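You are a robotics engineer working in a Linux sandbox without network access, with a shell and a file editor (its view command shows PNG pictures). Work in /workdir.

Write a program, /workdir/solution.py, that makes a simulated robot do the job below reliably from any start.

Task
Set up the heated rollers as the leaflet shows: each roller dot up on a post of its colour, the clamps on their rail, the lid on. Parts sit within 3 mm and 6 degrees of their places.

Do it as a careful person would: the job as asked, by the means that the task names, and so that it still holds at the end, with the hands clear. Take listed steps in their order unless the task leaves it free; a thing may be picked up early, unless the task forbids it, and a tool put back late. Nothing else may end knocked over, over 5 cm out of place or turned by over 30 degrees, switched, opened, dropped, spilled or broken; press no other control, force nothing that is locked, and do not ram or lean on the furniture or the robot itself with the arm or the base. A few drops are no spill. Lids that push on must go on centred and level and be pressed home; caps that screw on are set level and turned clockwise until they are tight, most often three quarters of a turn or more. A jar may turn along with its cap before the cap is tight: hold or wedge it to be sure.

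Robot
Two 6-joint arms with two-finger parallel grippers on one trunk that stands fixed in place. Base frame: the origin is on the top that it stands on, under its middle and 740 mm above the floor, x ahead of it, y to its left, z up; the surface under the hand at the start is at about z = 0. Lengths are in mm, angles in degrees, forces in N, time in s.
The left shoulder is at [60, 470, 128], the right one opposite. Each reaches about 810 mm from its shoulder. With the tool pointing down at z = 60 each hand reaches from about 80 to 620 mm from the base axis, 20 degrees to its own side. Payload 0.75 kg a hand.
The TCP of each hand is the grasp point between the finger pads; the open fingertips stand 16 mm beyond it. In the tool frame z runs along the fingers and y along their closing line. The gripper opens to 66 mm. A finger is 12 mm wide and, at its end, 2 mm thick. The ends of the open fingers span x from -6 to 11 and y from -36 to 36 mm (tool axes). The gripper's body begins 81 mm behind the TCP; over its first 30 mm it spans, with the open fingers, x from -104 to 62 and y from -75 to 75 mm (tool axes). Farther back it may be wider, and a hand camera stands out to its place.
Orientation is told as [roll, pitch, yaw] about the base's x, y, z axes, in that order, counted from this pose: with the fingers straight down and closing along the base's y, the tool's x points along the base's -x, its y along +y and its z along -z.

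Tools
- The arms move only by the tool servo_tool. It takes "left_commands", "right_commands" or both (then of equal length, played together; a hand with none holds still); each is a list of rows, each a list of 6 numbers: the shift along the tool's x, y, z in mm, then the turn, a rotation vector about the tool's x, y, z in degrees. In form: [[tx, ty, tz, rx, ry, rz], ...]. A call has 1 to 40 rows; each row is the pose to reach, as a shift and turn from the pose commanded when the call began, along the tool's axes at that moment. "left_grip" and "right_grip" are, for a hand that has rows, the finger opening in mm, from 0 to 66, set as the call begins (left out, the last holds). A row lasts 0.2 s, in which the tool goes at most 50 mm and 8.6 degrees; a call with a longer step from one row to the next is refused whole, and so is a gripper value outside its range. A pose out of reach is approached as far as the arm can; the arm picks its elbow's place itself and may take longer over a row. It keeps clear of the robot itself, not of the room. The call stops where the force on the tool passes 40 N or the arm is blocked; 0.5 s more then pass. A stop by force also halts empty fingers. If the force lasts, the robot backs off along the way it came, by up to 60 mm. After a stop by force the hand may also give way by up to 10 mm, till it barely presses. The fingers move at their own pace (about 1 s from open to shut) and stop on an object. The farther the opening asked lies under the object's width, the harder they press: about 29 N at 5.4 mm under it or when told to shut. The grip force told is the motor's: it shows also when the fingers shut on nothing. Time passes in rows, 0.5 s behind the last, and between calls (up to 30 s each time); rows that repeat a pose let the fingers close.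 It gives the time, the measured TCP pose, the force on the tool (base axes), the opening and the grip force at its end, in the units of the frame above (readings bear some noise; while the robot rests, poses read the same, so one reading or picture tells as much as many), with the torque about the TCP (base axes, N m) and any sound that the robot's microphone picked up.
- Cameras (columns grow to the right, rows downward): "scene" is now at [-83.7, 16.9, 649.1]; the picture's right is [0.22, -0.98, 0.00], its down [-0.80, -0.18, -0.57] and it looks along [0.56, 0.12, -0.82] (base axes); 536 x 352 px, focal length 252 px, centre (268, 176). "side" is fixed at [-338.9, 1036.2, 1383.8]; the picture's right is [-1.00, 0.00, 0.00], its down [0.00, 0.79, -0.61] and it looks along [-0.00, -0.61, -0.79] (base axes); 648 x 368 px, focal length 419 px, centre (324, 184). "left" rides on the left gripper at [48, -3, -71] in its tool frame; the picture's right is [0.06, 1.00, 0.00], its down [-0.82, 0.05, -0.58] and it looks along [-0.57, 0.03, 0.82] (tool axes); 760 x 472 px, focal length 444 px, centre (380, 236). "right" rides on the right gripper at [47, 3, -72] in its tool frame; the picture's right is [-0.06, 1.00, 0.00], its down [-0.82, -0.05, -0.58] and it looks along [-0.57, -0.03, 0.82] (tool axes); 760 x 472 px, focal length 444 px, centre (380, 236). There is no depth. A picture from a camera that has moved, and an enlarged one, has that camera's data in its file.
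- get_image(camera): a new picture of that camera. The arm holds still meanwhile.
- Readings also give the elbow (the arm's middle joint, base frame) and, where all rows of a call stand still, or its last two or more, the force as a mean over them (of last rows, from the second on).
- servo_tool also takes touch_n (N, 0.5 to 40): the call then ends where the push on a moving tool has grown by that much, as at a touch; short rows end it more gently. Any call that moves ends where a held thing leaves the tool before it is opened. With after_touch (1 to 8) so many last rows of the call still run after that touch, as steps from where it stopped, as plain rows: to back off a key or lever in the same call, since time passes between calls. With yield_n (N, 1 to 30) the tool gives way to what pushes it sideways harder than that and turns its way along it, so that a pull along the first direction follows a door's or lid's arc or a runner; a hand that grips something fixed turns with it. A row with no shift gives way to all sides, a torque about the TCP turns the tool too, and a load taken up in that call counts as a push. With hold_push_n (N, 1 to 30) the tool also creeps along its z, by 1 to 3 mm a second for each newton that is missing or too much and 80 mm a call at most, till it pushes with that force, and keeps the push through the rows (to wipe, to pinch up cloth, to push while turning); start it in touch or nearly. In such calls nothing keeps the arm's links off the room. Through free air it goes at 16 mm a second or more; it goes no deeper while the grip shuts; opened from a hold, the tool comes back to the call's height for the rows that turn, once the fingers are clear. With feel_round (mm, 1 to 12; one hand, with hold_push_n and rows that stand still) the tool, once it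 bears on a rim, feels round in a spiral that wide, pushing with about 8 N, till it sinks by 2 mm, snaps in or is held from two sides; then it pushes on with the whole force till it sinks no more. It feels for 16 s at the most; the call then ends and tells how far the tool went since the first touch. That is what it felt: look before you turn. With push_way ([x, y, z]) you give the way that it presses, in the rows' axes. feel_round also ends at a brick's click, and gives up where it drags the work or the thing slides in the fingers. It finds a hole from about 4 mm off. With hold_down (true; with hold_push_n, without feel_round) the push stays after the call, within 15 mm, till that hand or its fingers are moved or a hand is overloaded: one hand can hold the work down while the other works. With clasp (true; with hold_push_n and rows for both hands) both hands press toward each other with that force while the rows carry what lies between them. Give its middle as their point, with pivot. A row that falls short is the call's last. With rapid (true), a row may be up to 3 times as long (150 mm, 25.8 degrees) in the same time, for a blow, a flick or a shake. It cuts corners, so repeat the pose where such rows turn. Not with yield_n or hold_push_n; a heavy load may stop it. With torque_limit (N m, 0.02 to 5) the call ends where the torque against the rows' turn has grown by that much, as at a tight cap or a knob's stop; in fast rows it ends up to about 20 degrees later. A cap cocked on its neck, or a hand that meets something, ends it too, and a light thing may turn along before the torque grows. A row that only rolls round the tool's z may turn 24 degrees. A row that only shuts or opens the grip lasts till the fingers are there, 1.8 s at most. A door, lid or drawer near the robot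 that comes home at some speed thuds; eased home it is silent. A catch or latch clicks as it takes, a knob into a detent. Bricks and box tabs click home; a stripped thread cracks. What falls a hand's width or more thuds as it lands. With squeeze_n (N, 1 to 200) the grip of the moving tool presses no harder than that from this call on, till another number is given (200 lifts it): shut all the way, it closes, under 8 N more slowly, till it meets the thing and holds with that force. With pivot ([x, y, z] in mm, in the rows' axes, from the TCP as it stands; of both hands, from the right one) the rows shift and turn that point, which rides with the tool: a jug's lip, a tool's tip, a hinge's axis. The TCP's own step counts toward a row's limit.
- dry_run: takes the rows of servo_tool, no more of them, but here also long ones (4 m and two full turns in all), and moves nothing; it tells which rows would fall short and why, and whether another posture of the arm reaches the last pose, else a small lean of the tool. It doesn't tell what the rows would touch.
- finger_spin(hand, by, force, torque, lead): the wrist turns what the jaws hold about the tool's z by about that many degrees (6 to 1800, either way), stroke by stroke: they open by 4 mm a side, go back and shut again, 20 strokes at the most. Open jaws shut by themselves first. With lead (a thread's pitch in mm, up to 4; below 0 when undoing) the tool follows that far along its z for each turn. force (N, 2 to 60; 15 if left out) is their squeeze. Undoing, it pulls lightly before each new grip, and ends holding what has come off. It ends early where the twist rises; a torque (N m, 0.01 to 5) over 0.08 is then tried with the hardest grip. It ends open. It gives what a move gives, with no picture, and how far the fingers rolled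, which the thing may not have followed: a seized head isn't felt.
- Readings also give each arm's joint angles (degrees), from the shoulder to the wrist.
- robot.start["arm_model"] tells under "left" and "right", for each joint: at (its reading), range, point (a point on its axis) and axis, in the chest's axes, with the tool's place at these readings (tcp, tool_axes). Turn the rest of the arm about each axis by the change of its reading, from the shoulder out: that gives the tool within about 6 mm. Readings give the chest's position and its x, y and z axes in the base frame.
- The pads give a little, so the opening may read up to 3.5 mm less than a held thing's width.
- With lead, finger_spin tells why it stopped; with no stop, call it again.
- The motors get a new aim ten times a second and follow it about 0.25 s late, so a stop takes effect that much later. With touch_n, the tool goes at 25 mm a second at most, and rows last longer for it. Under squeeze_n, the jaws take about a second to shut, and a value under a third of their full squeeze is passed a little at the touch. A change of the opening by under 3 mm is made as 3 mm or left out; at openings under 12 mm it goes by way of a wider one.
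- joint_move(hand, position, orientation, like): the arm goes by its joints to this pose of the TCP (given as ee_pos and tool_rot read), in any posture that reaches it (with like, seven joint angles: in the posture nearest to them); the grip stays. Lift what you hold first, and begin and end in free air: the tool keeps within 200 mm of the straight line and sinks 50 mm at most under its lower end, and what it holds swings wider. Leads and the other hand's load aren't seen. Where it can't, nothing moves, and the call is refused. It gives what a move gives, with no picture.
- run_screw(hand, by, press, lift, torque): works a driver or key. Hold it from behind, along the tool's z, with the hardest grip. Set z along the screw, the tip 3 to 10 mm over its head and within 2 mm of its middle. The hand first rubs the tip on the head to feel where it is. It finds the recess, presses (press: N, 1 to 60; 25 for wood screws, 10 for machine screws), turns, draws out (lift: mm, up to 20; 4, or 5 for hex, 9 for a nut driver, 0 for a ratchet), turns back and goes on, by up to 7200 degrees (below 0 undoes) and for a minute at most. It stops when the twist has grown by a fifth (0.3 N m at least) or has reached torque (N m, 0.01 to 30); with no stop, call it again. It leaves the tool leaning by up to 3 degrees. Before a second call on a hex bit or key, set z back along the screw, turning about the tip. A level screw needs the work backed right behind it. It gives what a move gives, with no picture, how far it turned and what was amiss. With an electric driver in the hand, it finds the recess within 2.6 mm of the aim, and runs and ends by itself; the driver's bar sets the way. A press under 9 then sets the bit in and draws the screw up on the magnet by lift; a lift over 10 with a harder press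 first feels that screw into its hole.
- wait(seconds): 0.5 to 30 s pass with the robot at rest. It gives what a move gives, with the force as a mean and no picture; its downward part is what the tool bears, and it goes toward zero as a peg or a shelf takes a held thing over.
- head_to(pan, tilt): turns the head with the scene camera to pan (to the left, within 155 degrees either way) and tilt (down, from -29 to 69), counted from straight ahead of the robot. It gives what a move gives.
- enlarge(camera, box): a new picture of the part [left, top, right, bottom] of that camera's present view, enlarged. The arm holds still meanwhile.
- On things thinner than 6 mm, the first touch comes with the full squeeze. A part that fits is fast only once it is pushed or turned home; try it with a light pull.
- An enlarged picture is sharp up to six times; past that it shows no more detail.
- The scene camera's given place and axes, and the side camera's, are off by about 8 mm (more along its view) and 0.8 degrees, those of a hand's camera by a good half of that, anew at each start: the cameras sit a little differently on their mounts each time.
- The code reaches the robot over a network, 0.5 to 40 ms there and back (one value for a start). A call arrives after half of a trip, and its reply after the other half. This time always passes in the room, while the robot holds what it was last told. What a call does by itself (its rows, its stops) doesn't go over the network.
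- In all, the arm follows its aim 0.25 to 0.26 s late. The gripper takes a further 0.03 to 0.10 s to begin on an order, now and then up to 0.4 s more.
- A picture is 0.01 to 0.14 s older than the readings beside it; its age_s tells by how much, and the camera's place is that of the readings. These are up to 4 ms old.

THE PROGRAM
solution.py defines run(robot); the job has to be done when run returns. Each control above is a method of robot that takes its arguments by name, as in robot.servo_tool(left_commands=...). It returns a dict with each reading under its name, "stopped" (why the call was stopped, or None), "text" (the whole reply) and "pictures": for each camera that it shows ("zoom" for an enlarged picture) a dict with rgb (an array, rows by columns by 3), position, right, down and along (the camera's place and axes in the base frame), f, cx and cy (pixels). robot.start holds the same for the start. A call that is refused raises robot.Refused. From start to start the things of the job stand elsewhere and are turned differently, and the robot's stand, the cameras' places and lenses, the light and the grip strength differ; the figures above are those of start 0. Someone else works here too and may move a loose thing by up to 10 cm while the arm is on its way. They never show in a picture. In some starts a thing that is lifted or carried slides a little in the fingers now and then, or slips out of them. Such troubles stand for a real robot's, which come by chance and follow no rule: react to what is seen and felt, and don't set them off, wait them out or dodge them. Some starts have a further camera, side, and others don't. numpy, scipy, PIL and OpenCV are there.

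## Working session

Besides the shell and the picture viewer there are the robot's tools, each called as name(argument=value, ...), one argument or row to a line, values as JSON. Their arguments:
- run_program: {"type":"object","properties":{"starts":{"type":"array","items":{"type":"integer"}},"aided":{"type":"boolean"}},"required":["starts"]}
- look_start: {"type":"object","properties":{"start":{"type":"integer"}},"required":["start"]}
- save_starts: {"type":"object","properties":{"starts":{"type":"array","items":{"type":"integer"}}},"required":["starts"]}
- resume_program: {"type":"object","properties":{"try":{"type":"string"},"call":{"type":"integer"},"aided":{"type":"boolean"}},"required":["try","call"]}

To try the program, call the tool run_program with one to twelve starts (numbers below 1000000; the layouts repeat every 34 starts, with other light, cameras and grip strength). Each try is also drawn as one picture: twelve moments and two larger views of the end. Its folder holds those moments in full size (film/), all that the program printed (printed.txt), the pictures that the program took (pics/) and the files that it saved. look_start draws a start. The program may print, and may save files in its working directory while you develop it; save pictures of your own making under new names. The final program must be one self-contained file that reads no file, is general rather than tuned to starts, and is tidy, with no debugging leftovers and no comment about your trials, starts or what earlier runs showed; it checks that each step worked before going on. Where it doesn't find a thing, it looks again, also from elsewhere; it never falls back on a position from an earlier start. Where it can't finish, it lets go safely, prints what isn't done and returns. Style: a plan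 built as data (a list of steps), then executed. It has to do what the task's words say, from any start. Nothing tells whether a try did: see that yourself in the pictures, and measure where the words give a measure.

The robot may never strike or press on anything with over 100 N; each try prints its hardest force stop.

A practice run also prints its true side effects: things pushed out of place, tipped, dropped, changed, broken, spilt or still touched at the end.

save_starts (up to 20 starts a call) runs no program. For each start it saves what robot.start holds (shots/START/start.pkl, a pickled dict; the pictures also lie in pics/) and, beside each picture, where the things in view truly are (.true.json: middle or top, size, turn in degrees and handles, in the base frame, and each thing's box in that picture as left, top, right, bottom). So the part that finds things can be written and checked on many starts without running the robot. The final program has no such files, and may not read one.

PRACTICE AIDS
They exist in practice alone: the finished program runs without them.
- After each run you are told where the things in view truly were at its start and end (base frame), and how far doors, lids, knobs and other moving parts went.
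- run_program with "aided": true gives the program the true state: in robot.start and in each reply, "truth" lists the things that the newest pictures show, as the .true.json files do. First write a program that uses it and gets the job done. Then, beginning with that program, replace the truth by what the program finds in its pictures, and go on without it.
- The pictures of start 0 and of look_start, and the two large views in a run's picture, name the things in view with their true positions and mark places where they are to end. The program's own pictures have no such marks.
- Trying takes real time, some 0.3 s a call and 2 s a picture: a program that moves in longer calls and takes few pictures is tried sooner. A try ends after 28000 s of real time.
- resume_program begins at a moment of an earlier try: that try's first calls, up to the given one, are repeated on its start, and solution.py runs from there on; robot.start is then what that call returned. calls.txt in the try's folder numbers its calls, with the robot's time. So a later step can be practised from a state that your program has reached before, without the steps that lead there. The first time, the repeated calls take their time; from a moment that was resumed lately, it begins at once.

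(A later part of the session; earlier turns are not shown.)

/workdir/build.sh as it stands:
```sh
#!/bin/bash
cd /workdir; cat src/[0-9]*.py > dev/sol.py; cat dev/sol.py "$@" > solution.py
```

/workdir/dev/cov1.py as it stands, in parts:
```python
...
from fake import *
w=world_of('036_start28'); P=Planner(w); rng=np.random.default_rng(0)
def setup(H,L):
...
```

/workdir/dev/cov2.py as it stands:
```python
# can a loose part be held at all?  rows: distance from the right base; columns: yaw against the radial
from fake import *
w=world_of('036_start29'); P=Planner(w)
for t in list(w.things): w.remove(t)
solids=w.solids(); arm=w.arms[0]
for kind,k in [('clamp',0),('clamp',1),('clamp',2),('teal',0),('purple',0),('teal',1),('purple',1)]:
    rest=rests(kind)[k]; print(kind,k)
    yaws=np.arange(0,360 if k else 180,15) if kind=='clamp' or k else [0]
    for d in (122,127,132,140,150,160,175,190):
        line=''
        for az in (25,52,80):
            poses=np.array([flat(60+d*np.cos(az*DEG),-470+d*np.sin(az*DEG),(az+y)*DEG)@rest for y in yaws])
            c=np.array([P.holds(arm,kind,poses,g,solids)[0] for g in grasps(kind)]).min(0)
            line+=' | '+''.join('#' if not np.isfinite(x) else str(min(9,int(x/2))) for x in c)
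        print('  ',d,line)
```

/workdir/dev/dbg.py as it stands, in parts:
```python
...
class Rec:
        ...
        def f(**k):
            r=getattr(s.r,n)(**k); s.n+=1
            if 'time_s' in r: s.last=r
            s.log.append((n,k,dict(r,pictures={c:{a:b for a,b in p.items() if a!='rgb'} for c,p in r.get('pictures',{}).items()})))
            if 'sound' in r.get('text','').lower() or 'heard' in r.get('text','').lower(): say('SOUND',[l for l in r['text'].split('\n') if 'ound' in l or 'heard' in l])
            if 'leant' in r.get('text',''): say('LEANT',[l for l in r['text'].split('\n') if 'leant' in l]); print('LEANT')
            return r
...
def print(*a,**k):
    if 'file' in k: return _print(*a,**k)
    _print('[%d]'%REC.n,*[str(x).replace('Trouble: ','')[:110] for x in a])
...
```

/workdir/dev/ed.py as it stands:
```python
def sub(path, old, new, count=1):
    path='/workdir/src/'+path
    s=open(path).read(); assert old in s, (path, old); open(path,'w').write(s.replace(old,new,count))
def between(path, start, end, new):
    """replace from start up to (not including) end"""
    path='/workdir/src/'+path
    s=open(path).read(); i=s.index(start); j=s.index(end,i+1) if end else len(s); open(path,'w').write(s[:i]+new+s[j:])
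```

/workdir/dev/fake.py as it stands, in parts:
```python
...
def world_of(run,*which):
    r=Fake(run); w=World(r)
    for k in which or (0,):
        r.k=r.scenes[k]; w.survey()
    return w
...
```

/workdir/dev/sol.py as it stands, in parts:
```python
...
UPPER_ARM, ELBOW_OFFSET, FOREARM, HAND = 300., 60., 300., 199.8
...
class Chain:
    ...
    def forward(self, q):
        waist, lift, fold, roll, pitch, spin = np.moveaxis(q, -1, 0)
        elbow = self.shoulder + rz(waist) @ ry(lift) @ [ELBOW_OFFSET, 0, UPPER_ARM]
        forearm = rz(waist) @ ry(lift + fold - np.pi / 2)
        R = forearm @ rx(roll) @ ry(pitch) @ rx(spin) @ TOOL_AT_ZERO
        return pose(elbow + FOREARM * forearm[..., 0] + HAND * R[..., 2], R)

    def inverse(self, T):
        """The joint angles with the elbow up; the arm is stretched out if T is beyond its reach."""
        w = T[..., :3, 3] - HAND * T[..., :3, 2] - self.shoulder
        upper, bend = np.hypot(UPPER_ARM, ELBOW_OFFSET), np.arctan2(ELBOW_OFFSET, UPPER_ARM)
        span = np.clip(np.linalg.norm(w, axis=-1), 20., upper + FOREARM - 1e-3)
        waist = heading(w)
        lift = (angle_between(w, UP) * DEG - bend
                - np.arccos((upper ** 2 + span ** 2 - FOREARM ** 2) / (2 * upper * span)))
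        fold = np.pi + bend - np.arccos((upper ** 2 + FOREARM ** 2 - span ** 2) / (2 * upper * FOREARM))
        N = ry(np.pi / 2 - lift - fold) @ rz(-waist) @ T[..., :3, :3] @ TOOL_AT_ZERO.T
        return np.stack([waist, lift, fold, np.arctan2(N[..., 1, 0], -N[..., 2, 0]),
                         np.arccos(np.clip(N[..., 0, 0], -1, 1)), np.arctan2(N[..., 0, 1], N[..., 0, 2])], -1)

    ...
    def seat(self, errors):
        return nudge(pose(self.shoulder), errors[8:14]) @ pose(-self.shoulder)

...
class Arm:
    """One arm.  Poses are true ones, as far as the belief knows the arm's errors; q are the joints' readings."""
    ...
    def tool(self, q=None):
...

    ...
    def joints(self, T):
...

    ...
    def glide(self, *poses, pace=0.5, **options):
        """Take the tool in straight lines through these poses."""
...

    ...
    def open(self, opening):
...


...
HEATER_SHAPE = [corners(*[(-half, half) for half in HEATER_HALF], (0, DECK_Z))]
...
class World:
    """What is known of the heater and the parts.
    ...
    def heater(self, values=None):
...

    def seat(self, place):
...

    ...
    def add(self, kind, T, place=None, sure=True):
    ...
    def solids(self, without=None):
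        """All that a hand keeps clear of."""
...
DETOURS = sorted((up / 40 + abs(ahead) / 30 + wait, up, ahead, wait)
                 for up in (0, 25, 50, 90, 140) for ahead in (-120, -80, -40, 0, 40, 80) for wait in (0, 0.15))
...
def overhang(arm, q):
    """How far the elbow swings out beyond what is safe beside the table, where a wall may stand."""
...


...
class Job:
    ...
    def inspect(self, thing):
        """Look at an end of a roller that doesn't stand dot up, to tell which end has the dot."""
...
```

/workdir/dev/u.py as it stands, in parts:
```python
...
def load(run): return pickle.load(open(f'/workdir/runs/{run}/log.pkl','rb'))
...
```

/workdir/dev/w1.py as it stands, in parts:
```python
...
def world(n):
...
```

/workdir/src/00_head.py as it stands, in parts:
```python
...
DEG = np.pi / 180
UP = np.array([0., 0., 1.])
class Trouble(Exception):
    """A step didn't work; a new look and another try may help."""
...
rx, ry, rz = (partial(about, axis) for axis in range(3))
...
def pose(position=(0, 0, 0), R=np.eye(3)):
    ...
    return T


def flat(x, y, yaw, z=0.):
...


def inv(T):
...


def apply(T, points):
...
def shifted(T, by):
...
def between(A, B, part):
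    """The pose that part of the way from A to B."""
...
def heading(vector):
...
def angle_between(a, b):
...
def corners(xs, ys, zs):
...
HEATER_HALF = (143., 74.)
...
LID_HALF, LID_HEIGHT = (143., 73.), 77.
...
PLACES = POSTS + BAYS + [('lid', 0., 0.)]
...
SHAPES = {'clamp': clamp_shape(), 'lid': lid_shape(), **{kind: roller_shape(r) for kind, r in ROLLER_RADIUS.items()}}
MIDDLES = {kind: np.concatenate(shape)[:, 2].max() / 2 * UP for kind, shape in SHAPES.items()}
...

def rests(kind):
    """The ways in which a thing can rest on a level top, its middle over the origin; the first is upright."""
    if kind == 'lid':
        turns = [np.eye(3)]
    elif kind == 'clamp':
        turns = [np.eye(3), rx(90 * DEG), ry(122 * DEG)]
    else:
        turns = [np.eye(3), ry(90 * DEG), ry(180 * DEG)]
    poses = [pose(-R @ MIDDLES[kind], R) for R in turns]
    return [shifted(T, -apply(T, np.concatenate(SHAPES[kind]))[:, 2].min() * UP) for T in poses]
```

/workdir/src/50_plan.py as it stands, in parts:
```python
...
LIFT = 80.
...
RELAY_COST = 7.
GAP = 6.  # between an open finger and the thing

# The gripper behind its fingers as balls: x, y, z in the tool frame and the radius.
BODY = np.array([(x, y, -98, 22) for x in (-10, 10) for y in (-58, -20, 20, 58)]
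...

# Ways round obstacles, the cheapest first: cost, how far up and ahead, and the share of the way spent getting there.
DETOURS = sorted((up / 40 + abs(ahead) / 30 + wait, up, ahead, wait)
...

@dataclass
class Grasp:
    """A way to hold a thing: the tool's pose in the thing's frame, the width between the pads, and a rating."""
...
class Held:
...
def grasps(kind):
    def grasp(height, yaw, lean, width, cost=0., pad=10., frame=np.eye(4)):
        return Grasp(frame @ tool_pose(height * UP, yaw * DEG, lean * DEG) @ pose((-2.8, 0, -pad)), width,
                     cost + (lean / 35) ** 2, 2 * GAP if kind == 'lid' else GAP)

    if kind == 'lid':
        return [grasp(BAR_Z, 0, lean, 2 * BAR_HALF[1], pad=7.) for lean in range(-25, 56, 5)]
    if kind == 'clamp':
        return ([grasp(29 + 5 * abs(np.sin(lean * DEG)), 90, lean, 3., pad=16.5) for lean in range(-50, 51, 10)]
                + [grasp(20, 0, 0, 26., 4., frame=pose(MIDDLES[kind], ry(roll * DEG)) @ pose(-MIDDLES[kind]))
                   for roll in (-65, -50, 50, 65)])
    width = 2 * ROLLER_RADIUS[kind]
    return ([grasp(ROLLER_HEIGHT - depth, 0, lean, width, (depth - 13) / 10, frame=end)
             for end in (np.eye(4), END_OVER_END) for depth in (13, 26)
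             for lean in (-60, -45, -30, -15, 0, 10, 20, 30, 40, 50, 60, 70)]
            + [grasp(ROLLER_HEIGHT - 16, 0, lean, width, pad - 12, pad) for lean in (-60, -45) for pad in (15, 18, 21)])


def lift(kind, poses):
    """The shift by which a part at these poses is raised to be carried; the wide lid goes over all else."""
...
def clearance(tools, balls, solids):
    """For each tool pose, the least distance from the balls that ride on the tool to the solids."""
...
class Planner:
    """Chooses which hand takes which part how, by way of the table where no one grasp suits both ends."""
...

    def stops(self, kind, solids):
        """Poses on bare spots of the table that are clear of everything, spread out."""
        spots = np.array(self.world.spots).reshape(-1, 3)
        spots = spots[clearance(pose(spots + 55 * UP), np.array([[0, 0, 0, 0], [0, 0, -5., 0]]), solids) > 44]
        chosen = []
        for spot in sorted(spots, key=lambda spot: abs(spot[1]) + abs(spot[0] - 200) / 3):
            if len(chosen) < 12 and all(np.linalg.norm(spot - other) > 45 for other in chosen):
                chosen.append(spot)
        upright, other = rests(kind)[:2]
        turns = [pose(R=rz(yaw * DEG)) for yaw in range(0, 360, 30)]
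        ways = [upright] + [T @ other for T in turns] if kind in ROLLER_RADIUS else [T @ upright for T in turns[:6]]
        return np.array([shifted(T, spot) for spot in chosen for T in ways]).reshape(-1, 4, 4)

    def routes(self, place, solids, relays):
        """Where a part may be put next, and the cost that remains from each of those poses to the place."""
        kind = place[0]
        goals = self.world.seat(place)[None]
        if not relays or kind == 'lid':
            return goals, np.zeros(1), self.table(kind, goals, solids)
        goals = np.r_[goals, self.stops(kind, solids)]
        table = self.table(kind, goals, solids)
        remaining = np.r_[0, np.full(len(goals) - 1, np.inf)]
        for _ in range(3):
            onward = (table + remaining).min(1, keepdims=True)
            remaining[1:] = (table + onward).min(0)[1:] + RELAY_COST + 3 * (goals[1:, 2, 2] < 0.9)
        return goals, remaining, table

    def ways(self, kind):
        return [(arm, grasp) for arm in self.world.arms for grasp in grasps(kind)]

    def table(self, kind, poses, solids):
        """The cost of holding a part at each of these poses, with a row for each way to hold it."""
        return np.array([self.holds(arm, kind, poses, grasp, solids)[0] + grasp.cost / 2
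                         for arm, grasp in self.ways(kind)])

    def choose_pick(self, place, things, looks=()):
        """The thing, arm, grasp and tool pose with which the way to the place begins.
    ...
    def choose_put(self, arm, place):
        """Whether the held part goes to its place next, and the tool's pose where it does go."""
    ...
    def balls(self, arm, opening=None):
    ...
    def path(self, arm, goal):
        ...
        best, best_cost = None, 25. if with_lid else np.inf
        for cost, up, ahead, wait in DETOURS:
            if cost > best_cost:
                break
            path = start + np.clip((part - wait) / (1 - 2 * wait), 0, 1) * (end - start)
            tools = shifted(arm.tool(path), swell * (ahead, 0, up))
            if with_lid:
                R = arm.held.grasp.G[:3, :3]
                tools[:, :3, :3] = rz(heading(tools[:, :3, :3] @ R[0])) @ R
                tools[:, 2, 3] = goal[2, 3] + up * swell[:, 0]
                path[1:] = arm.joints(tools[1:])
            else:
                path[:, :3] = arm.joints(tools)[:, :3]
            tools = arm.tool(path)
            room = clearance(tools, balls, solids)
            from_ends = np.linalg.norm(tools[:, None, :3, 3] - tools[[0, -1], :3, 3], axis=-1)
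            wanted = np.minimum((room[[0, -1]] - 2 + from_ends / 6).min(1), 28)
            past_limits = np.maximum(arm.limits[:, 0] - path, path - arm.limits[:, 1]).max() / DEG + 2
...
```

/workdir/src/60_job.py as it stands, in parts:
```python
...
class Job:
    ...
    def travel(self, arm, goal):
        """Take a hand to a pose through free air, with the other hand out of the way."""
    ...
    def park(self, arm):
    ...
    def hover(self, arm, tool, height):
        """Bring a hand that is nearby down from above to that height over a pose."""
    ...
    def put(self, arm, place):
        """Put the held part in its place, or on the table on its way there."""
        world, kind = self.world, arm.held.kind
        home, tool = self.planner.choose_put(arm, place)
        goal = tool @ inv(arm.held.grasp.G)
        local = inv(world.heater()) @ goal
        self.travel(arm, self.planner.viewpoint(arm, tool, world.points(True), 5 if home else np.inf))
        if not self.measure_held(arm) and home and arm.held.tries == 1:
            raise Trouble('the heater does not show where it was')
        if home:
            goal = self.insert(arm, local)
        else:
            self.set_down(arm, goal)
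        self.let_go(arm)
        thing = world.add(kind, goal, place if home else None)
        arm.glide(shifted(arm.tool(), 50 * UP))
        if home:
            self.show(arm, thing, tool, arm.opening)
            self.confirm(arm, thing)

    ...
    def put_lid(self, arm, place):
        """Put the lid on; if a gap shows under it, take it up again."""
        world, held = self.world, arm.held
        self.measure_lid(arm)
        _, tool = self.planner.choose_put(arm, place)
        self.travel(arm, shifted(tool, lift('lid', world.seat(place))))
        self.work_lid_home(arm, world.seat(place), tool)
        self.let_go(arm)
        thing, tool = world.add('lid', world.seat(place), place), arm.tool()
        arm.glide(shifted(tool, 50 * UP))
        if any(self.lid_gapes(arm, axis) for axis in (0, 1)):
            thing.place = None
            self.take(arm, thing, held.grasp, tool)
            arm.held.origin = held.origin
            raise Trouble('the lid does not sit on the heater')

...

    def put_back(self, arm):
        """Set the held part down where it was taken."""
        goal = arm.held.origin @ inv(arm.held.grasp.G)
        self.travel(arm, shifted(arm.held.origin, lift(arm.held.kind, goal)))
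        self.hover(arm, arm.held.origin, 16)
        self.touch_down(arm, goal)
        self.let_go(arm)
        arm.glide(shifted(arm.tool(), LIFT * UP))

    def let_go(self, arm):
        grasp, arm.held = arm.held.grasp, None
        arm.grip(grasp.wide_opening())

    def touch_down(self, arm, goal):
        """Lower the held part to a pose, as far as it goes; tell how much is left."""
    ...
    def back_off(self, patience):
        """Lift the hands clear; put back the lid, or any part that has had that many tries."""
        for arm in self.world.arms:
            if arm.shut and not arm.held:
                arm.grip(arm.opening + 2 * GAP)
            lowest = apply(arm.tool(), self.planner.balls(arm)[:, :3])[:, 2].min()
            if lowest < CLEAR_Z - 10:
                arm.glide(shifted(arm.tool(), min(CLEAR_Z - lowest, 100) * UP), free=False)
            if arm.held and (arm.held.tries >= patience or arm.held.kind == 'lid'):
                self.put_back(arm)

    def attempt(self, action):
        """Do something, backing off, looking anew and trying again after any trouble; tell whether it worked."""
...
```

```bash
cd /workdir/dev; python - <<'E'
from ed import *
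sub('50_plan.py','''                   for roll in (-65, -50, 50, 65)])''','''                   for roll in range(-125, 126, 25)])''')
between('50_plan.py','    def stops(self, kind, solids):','    def ways(self, kind):','''    def stops(self, kind, solids):
        """Poses on bare spots of the table that are clear of everything, spread out."""
        turns = pose(R=rz(np.arange(0, 360, 30) * DEG))
        if kind == 'lid':
            spots = corners(np.arange(150, 400, 30), np.arange(60, 400, 30), [0])
            poses = pose(spots[:, None], rz(np.arange(0, 180, 15) * DEG)).reshape(-1, 4, 4)
            area = corners(*[np.linspace(-half, half, int(half / 12)) for half in LID_HALF], [40])
            return poses[clearance(poses, np.pad(area, ((0, 0), (0, 1))), solids) > 25]
        spots = np.array(self.world.spots).reshape(-1, 3)
        spots = spots[clearance(pose(spots + 55 * UP), np.array([[0, 0, 0, 0], [0, 0, -5., 0]]), solids) > 44]
        chosen = []
        for spot in sorted(spots, key=lambda spot: abs(spot[1]) + abs(spot[0] - 200) / 3):
            if len(chosen) < 12 and all(np.linalg.norm(spot - other) > 45 for other in chosen):
                chosen.append(spot)
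        upright, *others = rests(kind)
        if kind == 'clamp':
            ways = np.r_[turns[:6] @ upright, turns @ others[1], turns @ ON_ONE_LEG]
        else:
            ways = np.r_[[upright], turns @ others[0]]
        return np.array([shifted(ways, spot) for spot in chosen]).reshape(-1, 4, 4)

    def routes(self, place, solids, relays):
        """Where a part may be put next, and the cost that remains from each of those poses to the place."""
        kind = place[0]
        goals = self.world.seat(place)[None]
        if not relays:
            return goals, np.zeros(1), self.table(kind, goals, solids)
        goals = np.r_[goals, self.stops(kind, solids)]
        table = self.table(kind, goals, solids)
        remaining = np.r_[0, np.full(len(goals) - 1, np.inf)]
        for _ in range(4):
            onward = (table + remaining).min(1, keepdims=True)
            remaining[1:] = (table + onward).min(0)[1:] + RELAY_COST + 3 * (goals[1:, 2, 2] < 0.95)
        return goals, remaining, table

''')
sub('00_head.py','''def rests(kind):''','''def grounded(kind, R):
    """The pose of a thing that is turned by R and touches a level top, its middle over the origin."""
    T = pose(-R @ MIDDLES[kind], R)
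    return shifted(T, -apply(T, np.concatenate(SHAPES[kind]))[:, 2].min() * UP)


def rests(kind):''')
sub('00_head.py','''    poses = [pose(-R @ MIDDLES[kind], R) for R in turns]
    return [shifted(T, -apply(T, np.concatenate(SHAPES[kind]))[:, 2].min() * UP) for T in poses]
''','''    return [grounded(kind, R) for R in turns]
''')
sub('00_head.py','''can rest on a level top, its middle over the origin; the first''','''can rest on a level top; the first''')
sub('50_plan.py','''GAP = 6.  # between an open finger and the thing
''','''GAP = 6.  # between an open finger and the thing
ON_ONE_LEG = grounded('clamp', ry(25 * DEG))  # a clamp that is let go like this settles upright
''')
between('60_job.py','    def put_back(self, arm):','    def let_go(self, arm):','''    def put_aside(self, arm, tool):
        """Set the held part down on the table with the tool at that pose."""
        kind, goal = arm.held.kind, tool @ inv(arm.held.grasp.G)
        self.travel(arm, shifted(tool, lift(kind, goal)))
        self.hover(arm, tool, 16)
        self.touch_down(arm, goal)
        self.let_go(arm)
        self.world.add(kind, goal)
        arm.glide(shifted(arm.tool(), LIFT * UP))

''')
sub('60_job.py','self.put_back(arm)','self.put_aside(arm, arm.held.origin)')
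sub('60_job.py','''        _, tool = self.planner.choose_put(arm, place)
        self.travel(arm, shifted(tool, lift('lid',''','''        home, tool = self.planner.choose_put(arm, place)
        if not home:
            return self.put_aside(arm, tool)
        self.travel(arm, shifted(tool, lift('lid',''')
sub('60_job.py','"""Put the lid on; if a gap shows under it, take it up again."""','"""Put the lid on, or on the table on its way there; if a gap shows under it, take it up again."""')
E
cd ..; ./build.sh dev/dbg.py; cd dev
cat > ab.py <<'E'
# planning-only simulation: ideal arms, no vision
from fake import *
import copy
class Lost(BaseException): pass
LOG=[]; STATE={}
def follow(s,path,*a,**k):
    job=STATE['job']
    if s.held and s.held.kind=='lid' or STATE.get('all'):
        pass
    s.q=path[-1]
    e=np.linalg.norm(s.chain.forward(path)[:,:3,3]-s.chain.shoulder,axis=1)
    if path[:,2].min()<16*DEG: raise Trouble('stretched')
Arm.follow=follow
def grip(s,o):
    s.shut=o==0; s.opening=STATE['w'] if o==0 else min(o,66)
Arm.grip=grip
Arm.relax=lambda s:None
Arm.calibrated=lambda s:True
World.look=lambda s,arm:(None,{t:0 for t in s.things},[])
World.view=lambda s,arm:None
World.sits_in=lambda s,*a:False
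def refine(s,thing,view):
    if thing.kind=='clamp' and .8<thing.T[2,2]<.99: thing.T=flat(*apply(thing.T,MIDDLES['clamp'])[:2],heading(thing.T[:3,1])-np.pi/2)
World.refine=refine
sol.cover=lambda *a:1
sol.gapes=lambda *a:False
Job.measure_held=lambda s,arm:5
Job.measure_lid=lambda s,arm:None
Job.confirm=lambda s,*a:None
Job.calibrate=lambda s,*a:None
_take=Job.take
def take(s,arm,thing,grasp,tool):
    STATE['w']=grasp.width; LOG.append('%s%.0f%s'%(arm.name[0],angle_between(tool[:3,2],-UP),'e' if grasp.width==26 else '')); _take(s,arm,thing,grasp,tool)
Job.take=take
_path=Planner.path
def path(p,arm,goal):
    q=_path(p,arm,goal); room=clearance(arm.tool(q),p.balls(arm),p.world.solids())
    if room.min()<min(room[0]-3,room[-1]-3,8): LOG.append('ROOM%.0f'%room.min())
    return q
Planner.path=path
sol.print=lambda *a:LOG.append(a[0][9:])
BASE=world_of('036_start28'); SPOTS=list(corners(np.arange(110, 440, 25), np.arange(-300, 160, 25), [0]))
World.survey=lambda s:None
def job_for(H,filled,loose):
    job=Job(BASE.robot); w=job.world; STATE['job']=job; LOG.clear()
    w.belief.put('heater',np.array(H,float),(1,1,1)); w.leaflet_x=max(500,apply(w.heater(),HEATER_SHAPE[0])[:,0].max()+20)
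    w.spots=[s for s in SPOTS if not(s[0]>220 and s[1]<-125)]
    for p in filled: w.add(p[0],w.seat(p),p)
    for k,T in loose: w.add(k,T)
    for arm in w.arms: job.park(arm)
    return job
def overlap(H,L,half=(153,84)):
    A=flat(H[0],H[1],H[2]*DEG); B=flat(L[0],L[1],L[2]*DEG)
    g=corners(np.linspace(-half[0],half[0],20),np.linspace(-half[1],half[1],12),(0,))
    return (np.abs(apply(inv(A)@B,g)[:,:2])<HEATER_HALF).all(1).any()
def sample(rng,move):
    while True:
        H=np.array([rng.uniform(270,355),rng.uniform(-45,145),rng.uniform(-180,180)]); L=np.array([rng.uniform(300,455),rng.uniform(250,475),rng.uniform(-90,90)])
        if overlap(H,L): continue
        if move:
            a=rng.uniform(0,6.283); (H if move==1 else L)[:2]+=rng.uniform(35,100)*np.array([np.cos(a),np.sin(a)])
        hp=apply(flat(H[0],H[1],H[2]*DEG),HEATER_SHAPE[0]); lp=apply(flat(L[0],L[1],L[2]*DEG),corners(np.linspace(-143,143,9),np.linspace(-73,73,5),[0]))
        if overlap(H,L) or overlap(H,(370,-282,0),(122,128)) or hp[:,0].max()>510 or lp[:,0].max()>640 or overlap(H,(0,0,0),(70,70)): continue
        if np.hypot(lp[:,0]-60,lp[:,1]-470).min()<115 or ((lp[:,0]>500)&(lp[:,1]<250)).any(): continue
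        return H,L
E
cat > cov3.py <<'E'
from ab import *
rng=np.random.default_rng(int(sys.argv[1])); N=int(sys.argv[2])
for move in (0,1,2):
    n=[0,0,0]
    for i in range(N):
        H,L=sample(rng,move); job=job_for(H,PLACES[:-1],[('lid',flat(L[0],L[1],L[2]*DEG))]); t0=time.time()
        ok=job.attempt(partial(job.fill,PLACES[-1])); n[0]+=not ok; n[1]+=sum(len(l)<5 for l in LOG)>1; n[2]+=any(len(l)>4 for l in LOG)
        if not ok or len(LOG)>1: print(move,H.round(),L.round(),'OK' if ok else 'FAIL',[l[:24] for l in LOG][:7],'%.1fs'%(time.time()-t0),flush=True)
    print('move',move,'fail, relay, trouble',n,'of',N)
E
export OMP_NUM_THREADS=1 OPENBLAS_NUM_THREADS=1; (python cov3.py 1 70 > o1.txt 2>&1 & python cov3.py 2 70 > o2.txt 2>&1; wait); cat o1.txt o2.txt
```

```text
0 [281.  -3.  22.] [360. 428.  19.] FAIL ['l0', 'l40', 'no way is free for the l', 'l40', 'no way is free for the l', 'l40', 'no way is free for the l'] 19.2s
0 [304.  22. 171.] [326. 388. -83.] OK ['l5', 'ROOM6'] 1.2s
0 [ 285.  -32. -153.] [311. 270.  60.] OK ['l5', 'r50'] 2.5s
0 [291.  11. 165.] [356. 315.  40.] OK ['l5', 'ROOM-3'] 1.3s
move 0 fail, relay, trouble [1, 2, 3] of 70
1 [234.  40. 166.] [407. 454.  67.] OK ['l0', 'ROOM8'] 1.2s
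1 [304. -55.  17.] [304. 357. -75.] OK ['l0', 'r40'] 2.8s
1 [251.  27.  -9.] [333. 309. -32.] OK ['l0', 'ROOM-1'] 1.2s
move 1 fail, relay, trouble [0, 1, 2] of 70
2 [274. -41.  25.] [438. 463.  68.] OK ['l0', 'r45'] 2.7s
2 [335.   8.  28.] [501. 420.  66.] OK ['l10', 'r50'] 2.6s
2 [ 311.  -32. -152.] [467. 475.  83.] OK ['l5', 'r40'] 2.8s
2 [315. -29.  28.] [353. 493.  70.] OK ['l5', 'r40'] 2.7s
2 [322. -40.  12.] [378. 326. -37.] OK ['l0', 'r45'] 2.7s
move 2 fail, relay, trouble [0, 5, 0] of 70
0 [278.  41.  -4.] [396. 363.  79.] OK ['l0', 'ROOM-1'] 1.0s
0 [326. -29.  27.] [353. 409. -82.] OK ['l5', 'r40'] 2.8s
0 [ 335.  -26. -164.] [422. 401.  80.] OK ['l0', 'r45'] 2.9s
0 [324. -32.   1.] [372. 360. -15.] FAIL ['l0', 'l35', 'no way is free for the l', 'l35', 'no way is free for the l', 'l35', 'no way is free for the l'] 20.3s
move 0 fail, relay, trouble [1, 3, 2] of 70
1 [253.  81. -10.] [305. 416.  52.] OK ['l5', 'ROOM3'] 1.2s
1 [248.   8. -21.] [351. 435.  -4.] OK ['l5', 'ROOM-1'] 1.2s
1 [ 271.  -13. -157.] [360. 348.  20.] OK ['l10', 'r50'] 2.7s
1 [247. -25.  22.] [353. 453. -83.] OK ['l10', 'r50'] 2.9s
1 [278. 162. 163.] [331. 373. -39.] OK ['l0', 'ROOM-8'] 1.0s
move 1 fail, relay, trouble [0, 2, 3] of 70
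2 [ 347.   -2. -146.] [480. 328.  35.] OK ['l5', 'r40'] 3.1s
2 [ 305.  -20. -158.] [413. 446.   6.] OK ['l5', 'r50'] 2.6s
2 [ 306.  -26. -152.] [446. 413.  57.] OK ['l0', 'r45'] 2.6s
move 2 fail, relay, trouble [0, 3, 0] of 70
```

```bash
cd /workdir/dev; cat > t1.py <<'E'
from ab import *
import ab
def path(p,arm,goal):
    if arm.held and arm.held.kind=='lid':
        G=inv(arm.held.grasp.G); f=lambda T:(T[:3,3].round(),round(heading(T[:3,0])/DEG))
        print('  from',*f(arm.tool()@G),(arm.q/DEG).round(),'to',*f(goal@G),(arm.joints(goal)/DEG).round())
    q=ab._path(p,arm,goal)
    if arm.held and arm.held.kind=='lid':
        S=p.world.solids(); R=np.array([clearance(arm.tool(q),p.balls(arm),[s]) for s in S]); i,j=np.unravel_index(R.argmin(),R.shape)
        print('     room %.0f solid %d at %d'%(R.min(),i,j),*f(arm.tool(q[j])@G),'ends',R[:,0].min().round(),R[:,-1].min().round())
    return q
Planner.path=path; sol.TRIES=2
for H,L in [((281,-3,22),(360,428,19)),((291,11,165),(356,315,40)),((251,27,-9),(333,309,-32)),((324,-32,1),(372,360,-15)),((278,162,163),(331,373,-39)),((278,41,-4),(396,363,79))]:
    print(H,L); job=job_for(H,PLACES[:-1],[('lid',flat(L[0],L[1],L[2]*DEG))]); job.attempt(partial(job.fill,PLACES[-1])); print(LOG)
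E
python t1.py
```

```text
(281, -3, 22) (360, 428, 19)
  from [360. 428. 135.] 19 [ -8. -10.  99.  -0.  91. -27.] to [360. 390. 135.] -30 [-15.  -9.  97.  -0.  91.  15.]
     room 60 solid 0 at 0 [360. 428. 135.] 19 ends 60.0 60.0
  from [360. 390. 135.] -30 [-15.  -9.  97.  -0.  91.  15.] to [360. 390.  80.] -30 [-15.  -8. 107.  -0.  81.  15.]
     room 49 solid 6 at 40 [360. 390.  80.] -30 ends 60.0 49.0
  from [360. 390. 135.] -30 [ -5. -33. 126. -21.  51.  33.] to [281.  -3. 135.] 22 [-79.  41.  34.  42. 109. -88.]
  from [360. 390. 135.] -30 [ -5. -33. 126. -21.  51.  33.] to [360. 390. 135.] -30 [ -5. -33. 126. -21.  51.  33.]
     room 60 solid 0 at 0 [360. 390. 135.] -30 ends 60.0 60.0
  from [360. 390. 135.] -30 [ -5. -33. 126. -21.  51.  33.] to [360. 390.  80.] -30 [ -5. -31. 136. -25.  41.  40.]
     room 49 solid 6 at 40 [360. 390.  80.] -30 ends 60.0 49.0
  from [360. 390. 135.] -30 [ -5. -33. 126. -21.  51.  33.] to [281.  -3. 135.] 22 [-79.  41.  34.  42. 109. -88.]
['l0', 'l40', 'no way is free for the lid', 'l40', 'no way is free for the lid']
(291, 11, 165) (356, 315, 40)
  from [356. 315. 135.] 40 [-30.  -6.  94.   5.  90. -70.] to [291.  11. 135.] -15 [-65.  35.  35.   4. 106. -48.]
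     room 25 solid 10 at 40 [291.  11. 135.] -15 ends 60.0 25.0
['l5']
(251, 27, -9) (333, 309, -32)
  from [333. 309. 135.] -32 [-31.  -8.  96.   0.  91.   1.] to [251.  27. 135.] -9 [-66.  28.  47.   0. 105. -57.]
     room 25 solid 10 at 40 [251.  27. 135.] -9 ends 60.0 25.0
['l0']
(324, -32, 1) (372, 360, -15)
  from [372. 360. 135.] -15 [-19.  -5.  93.  -0.  92.  -4.] to [360. 390. 135.] -15 [-15.  -9.  97.  -0.  91.   0.]
     room 48 solid 1 at 0 [372. 360. 135.] -15 ends 48.0 60.0
  from [360. 390. 135.] -15 [-15.  -9.  97.  -0.  91.   0.] to [360. 390.  80.] -15 [-15.  -8. 107.  -0.  81.   0.]
     room 53 solid 1 at 20 [361. 390.  80.] -15 ends 60.0 54.0
  from [360. 390. 135.] -15 [-15. -32. 123.  -0.  53.   0.] to [324. -32. 135.] 1 [-74.  40.  34.  34.  95. -68.]
  from [360. 390. 135.] -15 [-15. -32. 123.  -0.  53.   0.] to [360. 390. 135.] -15 [-15. -32. 123.  -0.  53.   0.]
     room 60 solid 0 at 0 [360. 390. 135.] -15 ends 60.0 60.0
  from [360. 390. 135.] -15 [-15. -32. 123.  -0.  53.   0.] to [360. 390.  80.] -15 [-15. -30. 133.  -0.  42.   0.]
     room 53 solid 1 at 20 [361. 390.  80.] -15 ends 60.0 54.0
  from [360. 390. 135.] -15 [-15. -32. 123.  -0.  53.   0.] to [324. -32. 135.] 1 [-74.  40.  34.  34.  95. -68.]
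['l0', 'l35', 'no way is free for the lid', 'l35', 'no way is free for the lid']
(278, 162, 163) (331, 373, -39)
  from [331. 373. 135.] -39 [-20. -13. 102.   0.  91.  19.] to [278. 162. 135.] -17 [-54.   4.  83.   0.  93. -37.]
     room 25 solid 10 at 40 [278. 162. 135.] -17 ends 55.0 25.0
['l0']
(278, 41, -4) (396, 363, 79)
  from [396. 363. 135.] -101 [-18.  -1.  89.  -0.  92.  83.] to [278.  41. 135.] -4 [-63.  28.  48.   0. 104. -59.]
     room 25 solid 10 at 40 [278.  41. 135.] -4 ends 60.0 25.0
['l0']
```

```bash
cd /workdir/dev; python - <<'E'
from ed import *
sub('50_plan.py','''                tools[:, :3, :3] = rz(heading(tools[:, :3, :3] @ R[0])) @ R
''','''                level = rz(heading(tools[:, :3, :3] @ R[0])) @ R
                tools = pose(tools[:, :3, 3] + HAND * (level - tools[:, :3, :3])[..., 2], level)
''')
E
cd ..; ./build.sh dev/dbg.py; cd dev
cat > t1.py <<'E'
from ab import *
import ab,inspect
def path(p,arm,goal):
    q=ab._path(p,arm,goal)
    S=p.world.solids(); B=p.balls(arm); R=np.array([clearance(arm.tool(q),B,[s]) for s in S]); i,j=np.unravel_index(R.argmin(),R.shape)
    if R.min()<12:
        b=np.argmin([clearance(arm.tool(q[j:j+1]),B[k:k+1],[S[i]])[0] for k in range(len(B))])
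        print('  ',[f.function for f in inspect.stack()[1:4]],arm.name,(arm.q/DEG).round(),(q[-1]/DEG).round(),'room %.0f solid %d at %d'%(R.min(),i,j),B[b],arm.tool(q[j])[:3,3],'ends',R[:,0].min().round(),R[:,-1].min().round())
    return q
Planner.path=path; sol.TRIES=2
for H,L in [((281,-3,22),(360,428,19)),((291,11,165),(356,315,40)),((251,27,-9),(333,309,-32)),((324,-32,1),(372,360,-15)),((278,162,163),(331,373,-39)),((278,41,-4),(396,363,79))]:
    print(H,L); job=job_for(H,PLACES[:-1],[('lid',flat(L[0],L[1],L[2]*DEG))]); job.attempt(partial(job.fill,PLACES[-1])); print(LOG)
E
python t1.py
```

```text
(281, -3, 22) (360, 428, 19)
['l0', 'l40', 'no way is free for the lid', 'l40', 'no way is free for the lid']
(291, 11, 165) (356, 315, 40)
   ['travel', 'lid_gapes', '<genexpr>'] left [-64.  31.  52.   4.  94. -49.] [-121.    2.  123.   55.   69. -119.] room -3 solid 2 at 26 [   0.    0. -200.   52.] [179.3  91.5 143.7] ends 33.0 50.0
['l5']
(251, 27, -9) (333, 309, -32)
   ['travel', 'lid_gapes', '<genexpr>'] left [-67.  26.  59.   0.  94. -58.] [-120.    1.  114.   43.   71. -107.] room -1 solid 2 at 24 [   0.    0. -200.   52.] [152.7  87.6 160.9] ends 34.0 40.0
['l0']
(324, -32, 1) (372, 360, -15)
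['l0', 'l35', 'no way is free for the lid', 'l35', 'no way is free for the lid']
(278, 162, 163) (331, 373, -39)
   ['travel', 'lid_gapes', '<genexpr>'] left [-123.  -14.  135.   39.   77. -123.] [-13.  -8. 121. -32.  71. 104.] room -8 solid 31 at 22 [-1.7 22.  16.5  0. ] [178.2 243.2 125.5] ends 60.0 60.0
['l0']
(278, 41, -4) (396, 363, 79)
   ['travel', 'lid_gapes', '<genexpr>'] left [-63.  26.  60.   0.  94. -59.] [-124.    3.  122.   54.   71. -120.] room -1 solid 2 at 26 [   0.    0. -200.   52.] [166.   93.7 162.5] ends 34.0 53.0
['l0']
```

```bash
cd /workdir/dev; cat > t2.py <<'E'
from ab import *
import ab,inspect
def explain(self,arm,goal):
        part = np.linspace(0, 1, 41)[:, None]
        swell = np.minimum(np.minimum(part, 1 - part) / 0.2, 1)
        balls, solids = self.balls(arm), self.world.solids()
        with_lid = arm.held and arm.held.kind == 'lid'
        start, end = arm.q, arm.joints(goal); out=[]
        for cost, up, ahead, wait in DETOURS:
            path = start + np.clip((part - wait) / (1 - 2 * wait), 0, 1) * (end - start)
            tools = shifted(arm.tool(path), swell * (ahead, 0, up))
            if with_lid:
                R = arm.held.grasp.G[:3, :3]
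                level = rz(heading(tools[:, :3, :3] @ R[0])) @ R
                tools = pose(tools[:, :3, 3] + HAND * (level - tools[:, :3, :3])[..., 2], level)
                tools[:, 2, 3] = goal[2, 3] + up * swell[:, 0]
                path[1:] = arm.joints(tools[1:])
            else:
                path[:, :3] = arm.joints(tools)[:, :3]
            tools = arm.tool(path)
            room = clearance(tools, balls, solids)
            from_ends = np.linalg.norm(tools[:, None, :3, 3] - tools[[0, -1], :3, 3], axis=-1)
            wanted = np.minimum((room[[0, -1]] - 2 + from_ends / 6).min(1), 28)
            past_limits = np.maximum(arm.limits[:, 0] - path, path - arm.limits[:, 1]).max() / DEG + 2
            ex=[max(excess, 0) for excess in ((wanted - room).max(), 3 * (overhang(arm, path).max() - 4),20 * past_limits, 20 * (24 - path[:, 2].min() / DEG))]
            j=(wanted-room).argmax(); i=np.argmin([clearance(tools[j:j+1],balls,[s])[0] for s in solids])
            out.append((round(cost+sum(ex),1),up,ahead,wait,np.round(ex),'at',j,'solid',i,tools[j,:3,3].round()))
        for o in sorted(out,key=lambda o:o[0])[:6]: print('     ',*o)
def path(p,arm,goal):
    try: q=ab._path(p,arm,goal)
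    except Trouble: explain(p,arm,goal); raise Lost
    if clearance(arm.tool(q),p.balls(arm),p.world.solids()).min()<12: explain(p,arm,goal)
    return q
Planner.path=path; sol.TRIES=2
for H,L in [((281,-3,22),(360,428,19)),((291,11,165),(356,315,40)),((324,-32,1),(372,360,-15)),((278,162,163),(331,373,-39))]:
    print(H,L); job=job_for(H,PLACES[:-1],[('lid',flat(L[0],L[1],L[2]*DEG))])
    try: job.attempt(partial(job.fill,PLACES[-1]))
    except Lost: pass
E
python t2.py
```

```text
(281, -3, 22) (360, 428, 19)
      49.2 90 -40 0 [46.  0.  0.  0.] at 19 solid 1 [428. 198. 331.]
      58.1 50 -40 0 [55.  1.  0.  0.] at 20 solid 1 [428. 187. 291.]
      63.8 25 -40 0.15 [60.  1.  0.  0.] at 21 solid 1 [426. 170. 266.]
      64.7 25 -40 0 [61.  1.  0.  0.] at 21 solid 1 [427. 175. 266.]
      67.7 0 -40 0.15 [66.  0.  0.  0.] at 20 solid 1 [428. 187. 241.]
      68.0 0 -40 0 [67.  0.  0.  0.] at 19 solid 1 [428. 198. 241.]
(291, 11, 165) (356, 315, 40)
      33.7 0 80 0 [31.  0.  0.  0.] at 26 solid 2 [179.  92. 144.]
      33.8 0 80 0.15 [31.  0.  0.  0.] at 24 solid 2 [181.  90. 144.]
      34.3 25 80 0 [31.  0.  0.  0.] at 26 solid 2 [179.  79. 168.]
      34.4 25 80 0.15 [31.  0.  0.  0.] at 24 solid 2 [181.  78. 168.]
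      34.9 50 80 0 [31.  0.  0.  0.] at 26 solid 2 [179.  66. 193.]
      56.4 0 40 0.15 [55.  0.  0.  0.] at 23 solid 2 [150.  72. 146.]
(324, -32, 1) (372, 360, -15)
      49.7 90 -40 0 [19. 27.  0.  0.] at 19 solid 1 [403. 196. 331.]
      58.7 90 0 0 [56.  0.  0.  0.] at 21 solid 1 [443. 172. 331.]
      67.9 50 0 0 [67.  0.  0.  0.] at 22 solid 1 [442. 159. 291.]
      68.9 50 -40 0 [31. 35.  0.  0.] at 19 solid 1 [403. 196. 291.]
      72.8 25 0 0 [72.  0.  0.  0.] at 22 solid 1 [442. 159. 266.]
      77.4 25 -40 0 [38. 37.  0.  0.] at 19 solid 1 [403. 196. 266.]
(278, 162, 163) (331, 373, -39)
      41.5 25 0 0 [36.  5.  0.  0.] at 22 solid 31 [178. 243. 126.]
      41.6 25 0 0.15 [36.  5.  0.  0.] at 21 solid 31 [174. 243. 125.]
      43.5 0 0 0 [44.  0.  0.  0.] at 26 solid 31 [196. 261. 107.]
      43.9 0 0 0.15 [44.  0.  0.  0.] at 24 solid 31 [194. 261. 107.]
      46.2 0 -40 0.15 [36.  9.  0.  0.] at 23 solid 31 [147. 264. 105.]
      46.3 0 -40 0 [36.  9.  0.  0.] at 25 solid 31 [151. 264. 106.]
```

```bash
cd /workdir/dev; python - <<'E'
from ed import *
between('50_plan.py','# Ways round obstacles','@dataclass\nclass Grasp','''# Ways round obstacles, the cheapest first: cost, how far ahead, to the arm's own side and up, and the share of the
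# way spent getting there.
DETOURS = sorted((abs(ahead) / 30 + abs(aside) / 15 + up / 40 + wait, ahead, aside, up, wait)
                 for ahead in (-120, -80, -40, 0, 40, 80) for aside in (-50, 0, 50, 100)
                 for up in (0, 25, 50, 90, 140) for wait in (0, 0.15))


''')
sub('50_plan.py','for cost, up, ahead, wait in DETOURS:','for cost, ahead, aside, up, wait in DETOURS:')
sub('50_plan.py','swell * (ahead, 0, up))','swell * (ahead, arm.side * aside, up))')
sub('50_plan.py','''        remaining = np.r_[0, np.full(len(goals) - 1, np.inf)]
''','''        carry = np.linalg.norm((goals - goals[0])[:, :3, 3], axis=1) / 80 if kind == 'lid' else 0
        extra = RELAY_COST + 3 * (goals[:, 2, 2] < 0.95) + carry
        remaining = np.r_[0, np.full(len(goals) - 1, np.inf)]
''')
sub('50_plan.py','''(table + onward).min(0)[1:] + RELAY_COST + 3 * (goals[1:, 2, 2] < 0.95)''','''((table + onward).min(0) + extra)[1:]''')
E
cd ..; ./build.sh dev/dbg.py; cd dev
export OMP_NUM_THREADS=1 OPENBLAS_NUM_THREADS=1; (python cov3.py 1 120 > o1.txt 2>&1 & python cov3.py 2 120 > o2.txt 2>&1; wait); grep -v "OK \['l[0-9]*', '[rl][0-9]*'\] " o1.txt o2.txt -h
```

```text
0 [346.  35.  32.] [304. 402.  75.] OK ['l45', 'no way is free for the l', 'l55'] 4.1s
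move 0 fail, relay, trouble [0, 5, 1] of 120
1 [ 280.  -55. -176.] [416. 422. -63.] OK ['l50', 'no way is free for the l', 'l50', 'no way is free for the l', 'l50', 'no way is free for the l', 'l50'] 16.4s
move 1 fail, relay, trouble [0, 9, 1] of 120
2 [ 322.   -1. -156.] [391. 469. -33.] OK ['l55', 'no way is free for the l', 'l55', 'no way is free for the l', 'l55', 'no way is free for the l', 'l5'] 12.8s
move 2 fail, relay, trouble [0, 9, 1] of 120
0 [339. -24.  15.] [375. 421. -51.] OK ['l55', 'no way is free for the l', 'l55', 'no way is free for the l', 'l55', 'no way is free for the l', 'l0'] 13.9s
move 0 fail, relay, trouble [0, 5, 1] of 120
1 [241. -36.  12.] [316. 324. -46.] OK ['l50', 'no way is free for the l', 'l50', 'no way is free for the l', 'l50', 'no way is free for the l', 'l0'] 13.7s
1 [246. 200.  68.] [372. 450. -49.] OK ['l0', 'ROOM3'] 1.9s
move 1 fail, relay, trouble [0, 5, 2] of 120
2 [ 308.   -3. -143.] [474. 467.  70.] OK ['l35', 'no way is free for the l', 'l35'] 2.7s
move 2 fail, relay, trouble [0, 3, 1] of 120
```

```bash
cd /workdir/dev; sed -i "s/for kind,k in \[.*/for kind,k in [('clamp',0),('clamp',1),('clamp',2)]:/; s/for d in (122,127,132,140,150,160,175,190)/for d in (122,127,132,140,160,190,250,350,450)/" cov2.py; python cov2.py; python - <<'E'
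from sol import *
print([apply(T,MIDDLES['clamp'])[2] for T in rests('clamp')], ON_ONE_LEG)
E
```

```text
clamp 0
   122  | ############ | ############ | ############
   127  | 1####101#### | #####101#### | #####101####
   132  | 0#1100000111 | ##110000011# | ##110000011#
   140  | 000000000000 | #00000000000 | #00000000000
   160  | 000000000000 | 000000000000 | 200000000000
   190  | 000000000000 | 000000000000 | 000000000000
   250  | 000000000000 | 000000000000 | 000000000000
   350  | 000000000000 | 000000000000 | 000000000000
   450  | 000000000000 | 000000000000 | 000000000000
clamp 1
   122  | ###0000000############## | ###0000000############## | ###0000000##############
   127  | ##0000000004############ | #40000000004############ | #40000000004############
   132  | #10000000001############ | #10000000001############ | #10000000001############
   140  | #00000000001############ | #00000000000############ | #00000000000############
   160  | #00000000000############ | #00000000000############ | #00000000000############
   190  | 0000000000000########### | 0000000000000########### | 0000000000000###########
   250  | 000000000000001#####3100 | 000000000000001######100 | 00000000#200000#######10
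   350  | 0000###2000000011##21100 | 000001#211000001####1100 | 0011100######0011####100
   450  | 2###########001112#21110 | 0111########211112#21110 | ##11############42#21110
clamp 2
   122  | ######################## | ######################## | ########################
   127  | ######################## | ######################## | ########################
   132  | 0######################1 | ######################## | ########################
   140  | 0##4#################400 | ###4#################4## | ###4#################4##
   160  | 00#222#############20000 | ###222#############222## | ###222#############222##
   190  | 0000222########332000000 | 0002222###########220000 | 0000222###########222200
   250  | 000000000000000000000000 | 000000022000000220000000 | 000000022##000##22000000
   350  | 000000000000000000000000 | 000000000000000000000000 | 000000000000000000000000
   450  | #1####000000000023#10011 | 000000000000000000000000 | 000000000000000000000000
[np.float64(18.9), np.float64(12.850000000000001), np.float64(11.28754623824221)] [[ 0.90630779  0.          0.42261826 -7.98748515]
 [ 0.          1.          0.          0.        ]
 [-0.42261826  0.          0.90630779  6.23361936]
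 [ 0.          0.          0.          1.        ]]
```

```bash
cd /workdir/dev; python - <<'E'
from ed import *
sub('50_plan.py','range(-125, 126, 25)','range(-120, 121, 20)')
E
cd ..; ./build.sh dev/dbg.py; cd dev; python cov2.py
```

```text
clamp 0
   122  | ############ | ############ | ############
   127  | 1####101#### | 1####101#### | 1####101####
   132  | 011100000111 | 011100000111 | 011100000111
   140  | 000000000000 | 000000000000 | 000000000000
   160  | 000000000000 | 000000000000 | 000000000000
   190  | 000000000000 | 000000000000 | 000000000000
   250  | 000000000000 | 000000000000 | 000000000000
   350  | 000000000000 | 000000000000 | 000000000000
   450  | 000000000000 | 000000000000 | 000000000000
clamp 1
   122  | ###0000000############## | ###0000000############## | ###0000000##############
   127  | ##0000000004############ | #40000000004############ | #40000000004############
   132  | #10000000001############ | #10000000001############ | #10000000001############
   140  | #00000000001############ | #00000000000############ | #00000000000############
   160  | #00000000000############ | #00000000000############ | #00000000000############
   190  | 0000000000000########### | 0000000000000########### | 0000000000000###########
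   250  | 000000000000001#####3100 | 000000000000001######100 | 00000000#200000#######10
   350  | 0000###2000000011##21100 | 000001#211000001####1100 | 0011100######0011####100
   450  | 2###########001112#21110 | 0111########211112#21110 | ##11############42#21110
clamp 2
   122  | ######################## | ######################## | ########################
   127  | 1####################### | 1####################### | 1#######################
   132  | 02#####################1 | 02#####################2 | 02#####################2
   140  | 0004#################400 | 0004#################400 | 0003#################400
   160  | 000000#############00000 | 000000#############00000 | 000000#############00000
   190  | 0000000########332000000 | 0000000###########000000 | 0000000###########000000
   250  | 000000000000000000000000 | 00000001#######110000000 | 000000011########1000000
   350  | 000000000000000000000000 | 000000000000000000000000 | 000000000000000000000000
   450  | #2####000000000012##1### | 000000000000000000000000 | 000000000000000000000000
```

```bash
cd /workdir/dev; cat > cov4.py <<'E'
# whole jobs, planning only
from ab import *
lay=pickle.load(open('lay.pkl','rb'))
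CL=[T for k,T,_,_ in lay[29][1] if k=='clamp' and T[0,3]>300]
TRAY=[('purple',281,-185),('purple',397,-235),('purple',339,-285),('purple',455,-335),('pink',455,-185),('pink',339,-235),('pink',397,-285),('teal',339,-185),('teal',455,-235),('teal',397,-335),('teal',397,-185)]
def layout(seed):
    rng=np.random.default_rng(seed)
    H,L=sample(rng,int(rng.choice([0,1,1,2])))
    loose=[(k,flat(x,y,0,4)) for k,x,y in TRAY]+[('clamp',T) for T in CL]
    for k in ('pink','teal','clamp'):
        while True:
            p=np.array([rng.uniform(80,290),rng.uniform(-425,-150)])
            if np.hypot(p[0]-60,p[1]+470)>130 and all(np.linalg.norm(p-T[:2,3])>50 for _,T in loose) and not overlap(H,(*p,0),(35,35)): break
        rest=rests(k)[int(rng.choice([1,2] if k=='clamp' else [1])) if rng.random()<.12 else 0]
        loose.append((k,flat(*p,rng.uniform(0,6.283))@rest))
    return H,L,loose
def go(seed):
    H,L,loose=layout(seed); t0=time.time(); out=[]
    job=job_for(H,[],loose+[('lid',flat(L[0],L[1],L[2]*DEG))]); ok=True
    for i,place in enumerate(PLACES):
        LOG.clear(); ok=job.attempt(partial(job.fill,place))
        if not ok or len(LOG)>2 or any(len(l)>4 or 'e' in l for l in LOG): out.append((i,[l[:28] for l in LOG][:5]))
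        if not ok: break
    print(seed,H.round(),'OK' if ok else 'FAIL '+str([(k,T[:2,3].round(),round(T[2,2],1)) for k,T in loose[-3:]]),out,'%.0fs'%(time.time()-t0),flush=True)
if __name__=='__main__':
    for seed in range(int(sys.argv[1]),int(sys.argv[2])): go(seed)
E
export OMP_NUM_THREADS=1 OPENBLAS_NUM_THREADS=1; (timeout 560 python cov4.py 0 50 > o1.txt 2>&1 & timeout 560 python cov4.py 50 100 > o2.txt 2>&1; wait); cat o1.txt o2.txt
```

```text
0 [ 293.  -37. -174.] OK [(7, ['r30', 'l45', 'l10'])] 39s
1 [291.  21. 162.] OK [] 22s
2 [ 295.  110. -147.] OK [] 47s
3 [290. 107.  30.] OK [] 49s
4 [309.  25.  16.] OK [] 28s
5 [389.  29. -96.] OK [(12, ['r20', 'l45', 'r10'])] 54s
6 [261.  95. -45.] OK [] 22s
7 [283.   6. 137.] OK [] 23s
8 [341.  52.  33.] FAIL [('pink', array([ 118., -316.]), np.float64(1.0)), ('teal', array([ 175., -258.]), np.float64(1.0)), ('clamp', array([ 236., -168.]), np.float64(0.0))] [(16, ['no way is free from a clamp ', 'no way is free from a clamp ', 'no way is free from a clamp ', 'no way is free from a clamp ', 'no way is free from a clamp '])] 34s
9 [326.  52. 100.] OK [(16, ['r42e', 'l10'])] 44s
10 [352.  53. -64.] OK [] 21s
11 [ 312.   69. -170.] OK [] 40s
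12 [280. -26.  15.] OK [] 26s
13 [343. 109. -86.] OK [] 53s
14 [301.  89. 130.] OK [] 36s
50 [341.  59. 170.] OK [] 38s
51 [360. 125. 105.] OK [] 82s
52 [ 319.   54. -178.] OK [] 37s
53 [331.  18. 156.] OK [] 22s
54 [322.  74. 160.] OK [] 31s
55 [344.  -4. -97.] FAIL [('pink', array([ 183., -332.]), np.float64(1.0)), ('teal', array([ 284., -263.]), np.float64(1.0)), ('clamp', array([ 195., -424.]), np.float64(-0.5))] [(16, ['no way is free from a clamp ', 'no way is free from a clamp ', 'no way is free from a clamp ', 'no way is free from a clamp ', 'no way is free from a clamp '])] 26s
56 [319. -43.  19.] OK [] 24s
57 [332.  10. -59.] OK [] 22s
58 [232.  23. 124.] OK [] 22s
59 [349.  36.  74.] OK [] 43s
60 [272. -35. 177.] OK [] 23s
61 [381.  67.  75.] FAIL [('pink', array([ 224., -241.]), np.float64(1.0)), ('teal', array([ 218., -359.]), np.float64(1.0)), ('clamp', array([ 264., -402.]), np.float64(0.0))] [(16, ['no way is free from a clamp ', 'no way is free from a clamp ', 'no way is free from a clamp ', 'no way is free from a clamp ', 'no way is free from a clamp '])] 51s
62 [396.  40. -76.] OK [] 31s
63 [340.  53.   2.] OK [] 37s
64 [345.  -8. -13.] OK [] 36s
65 [ 274.  -18. -176.] OK [] 22s
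```

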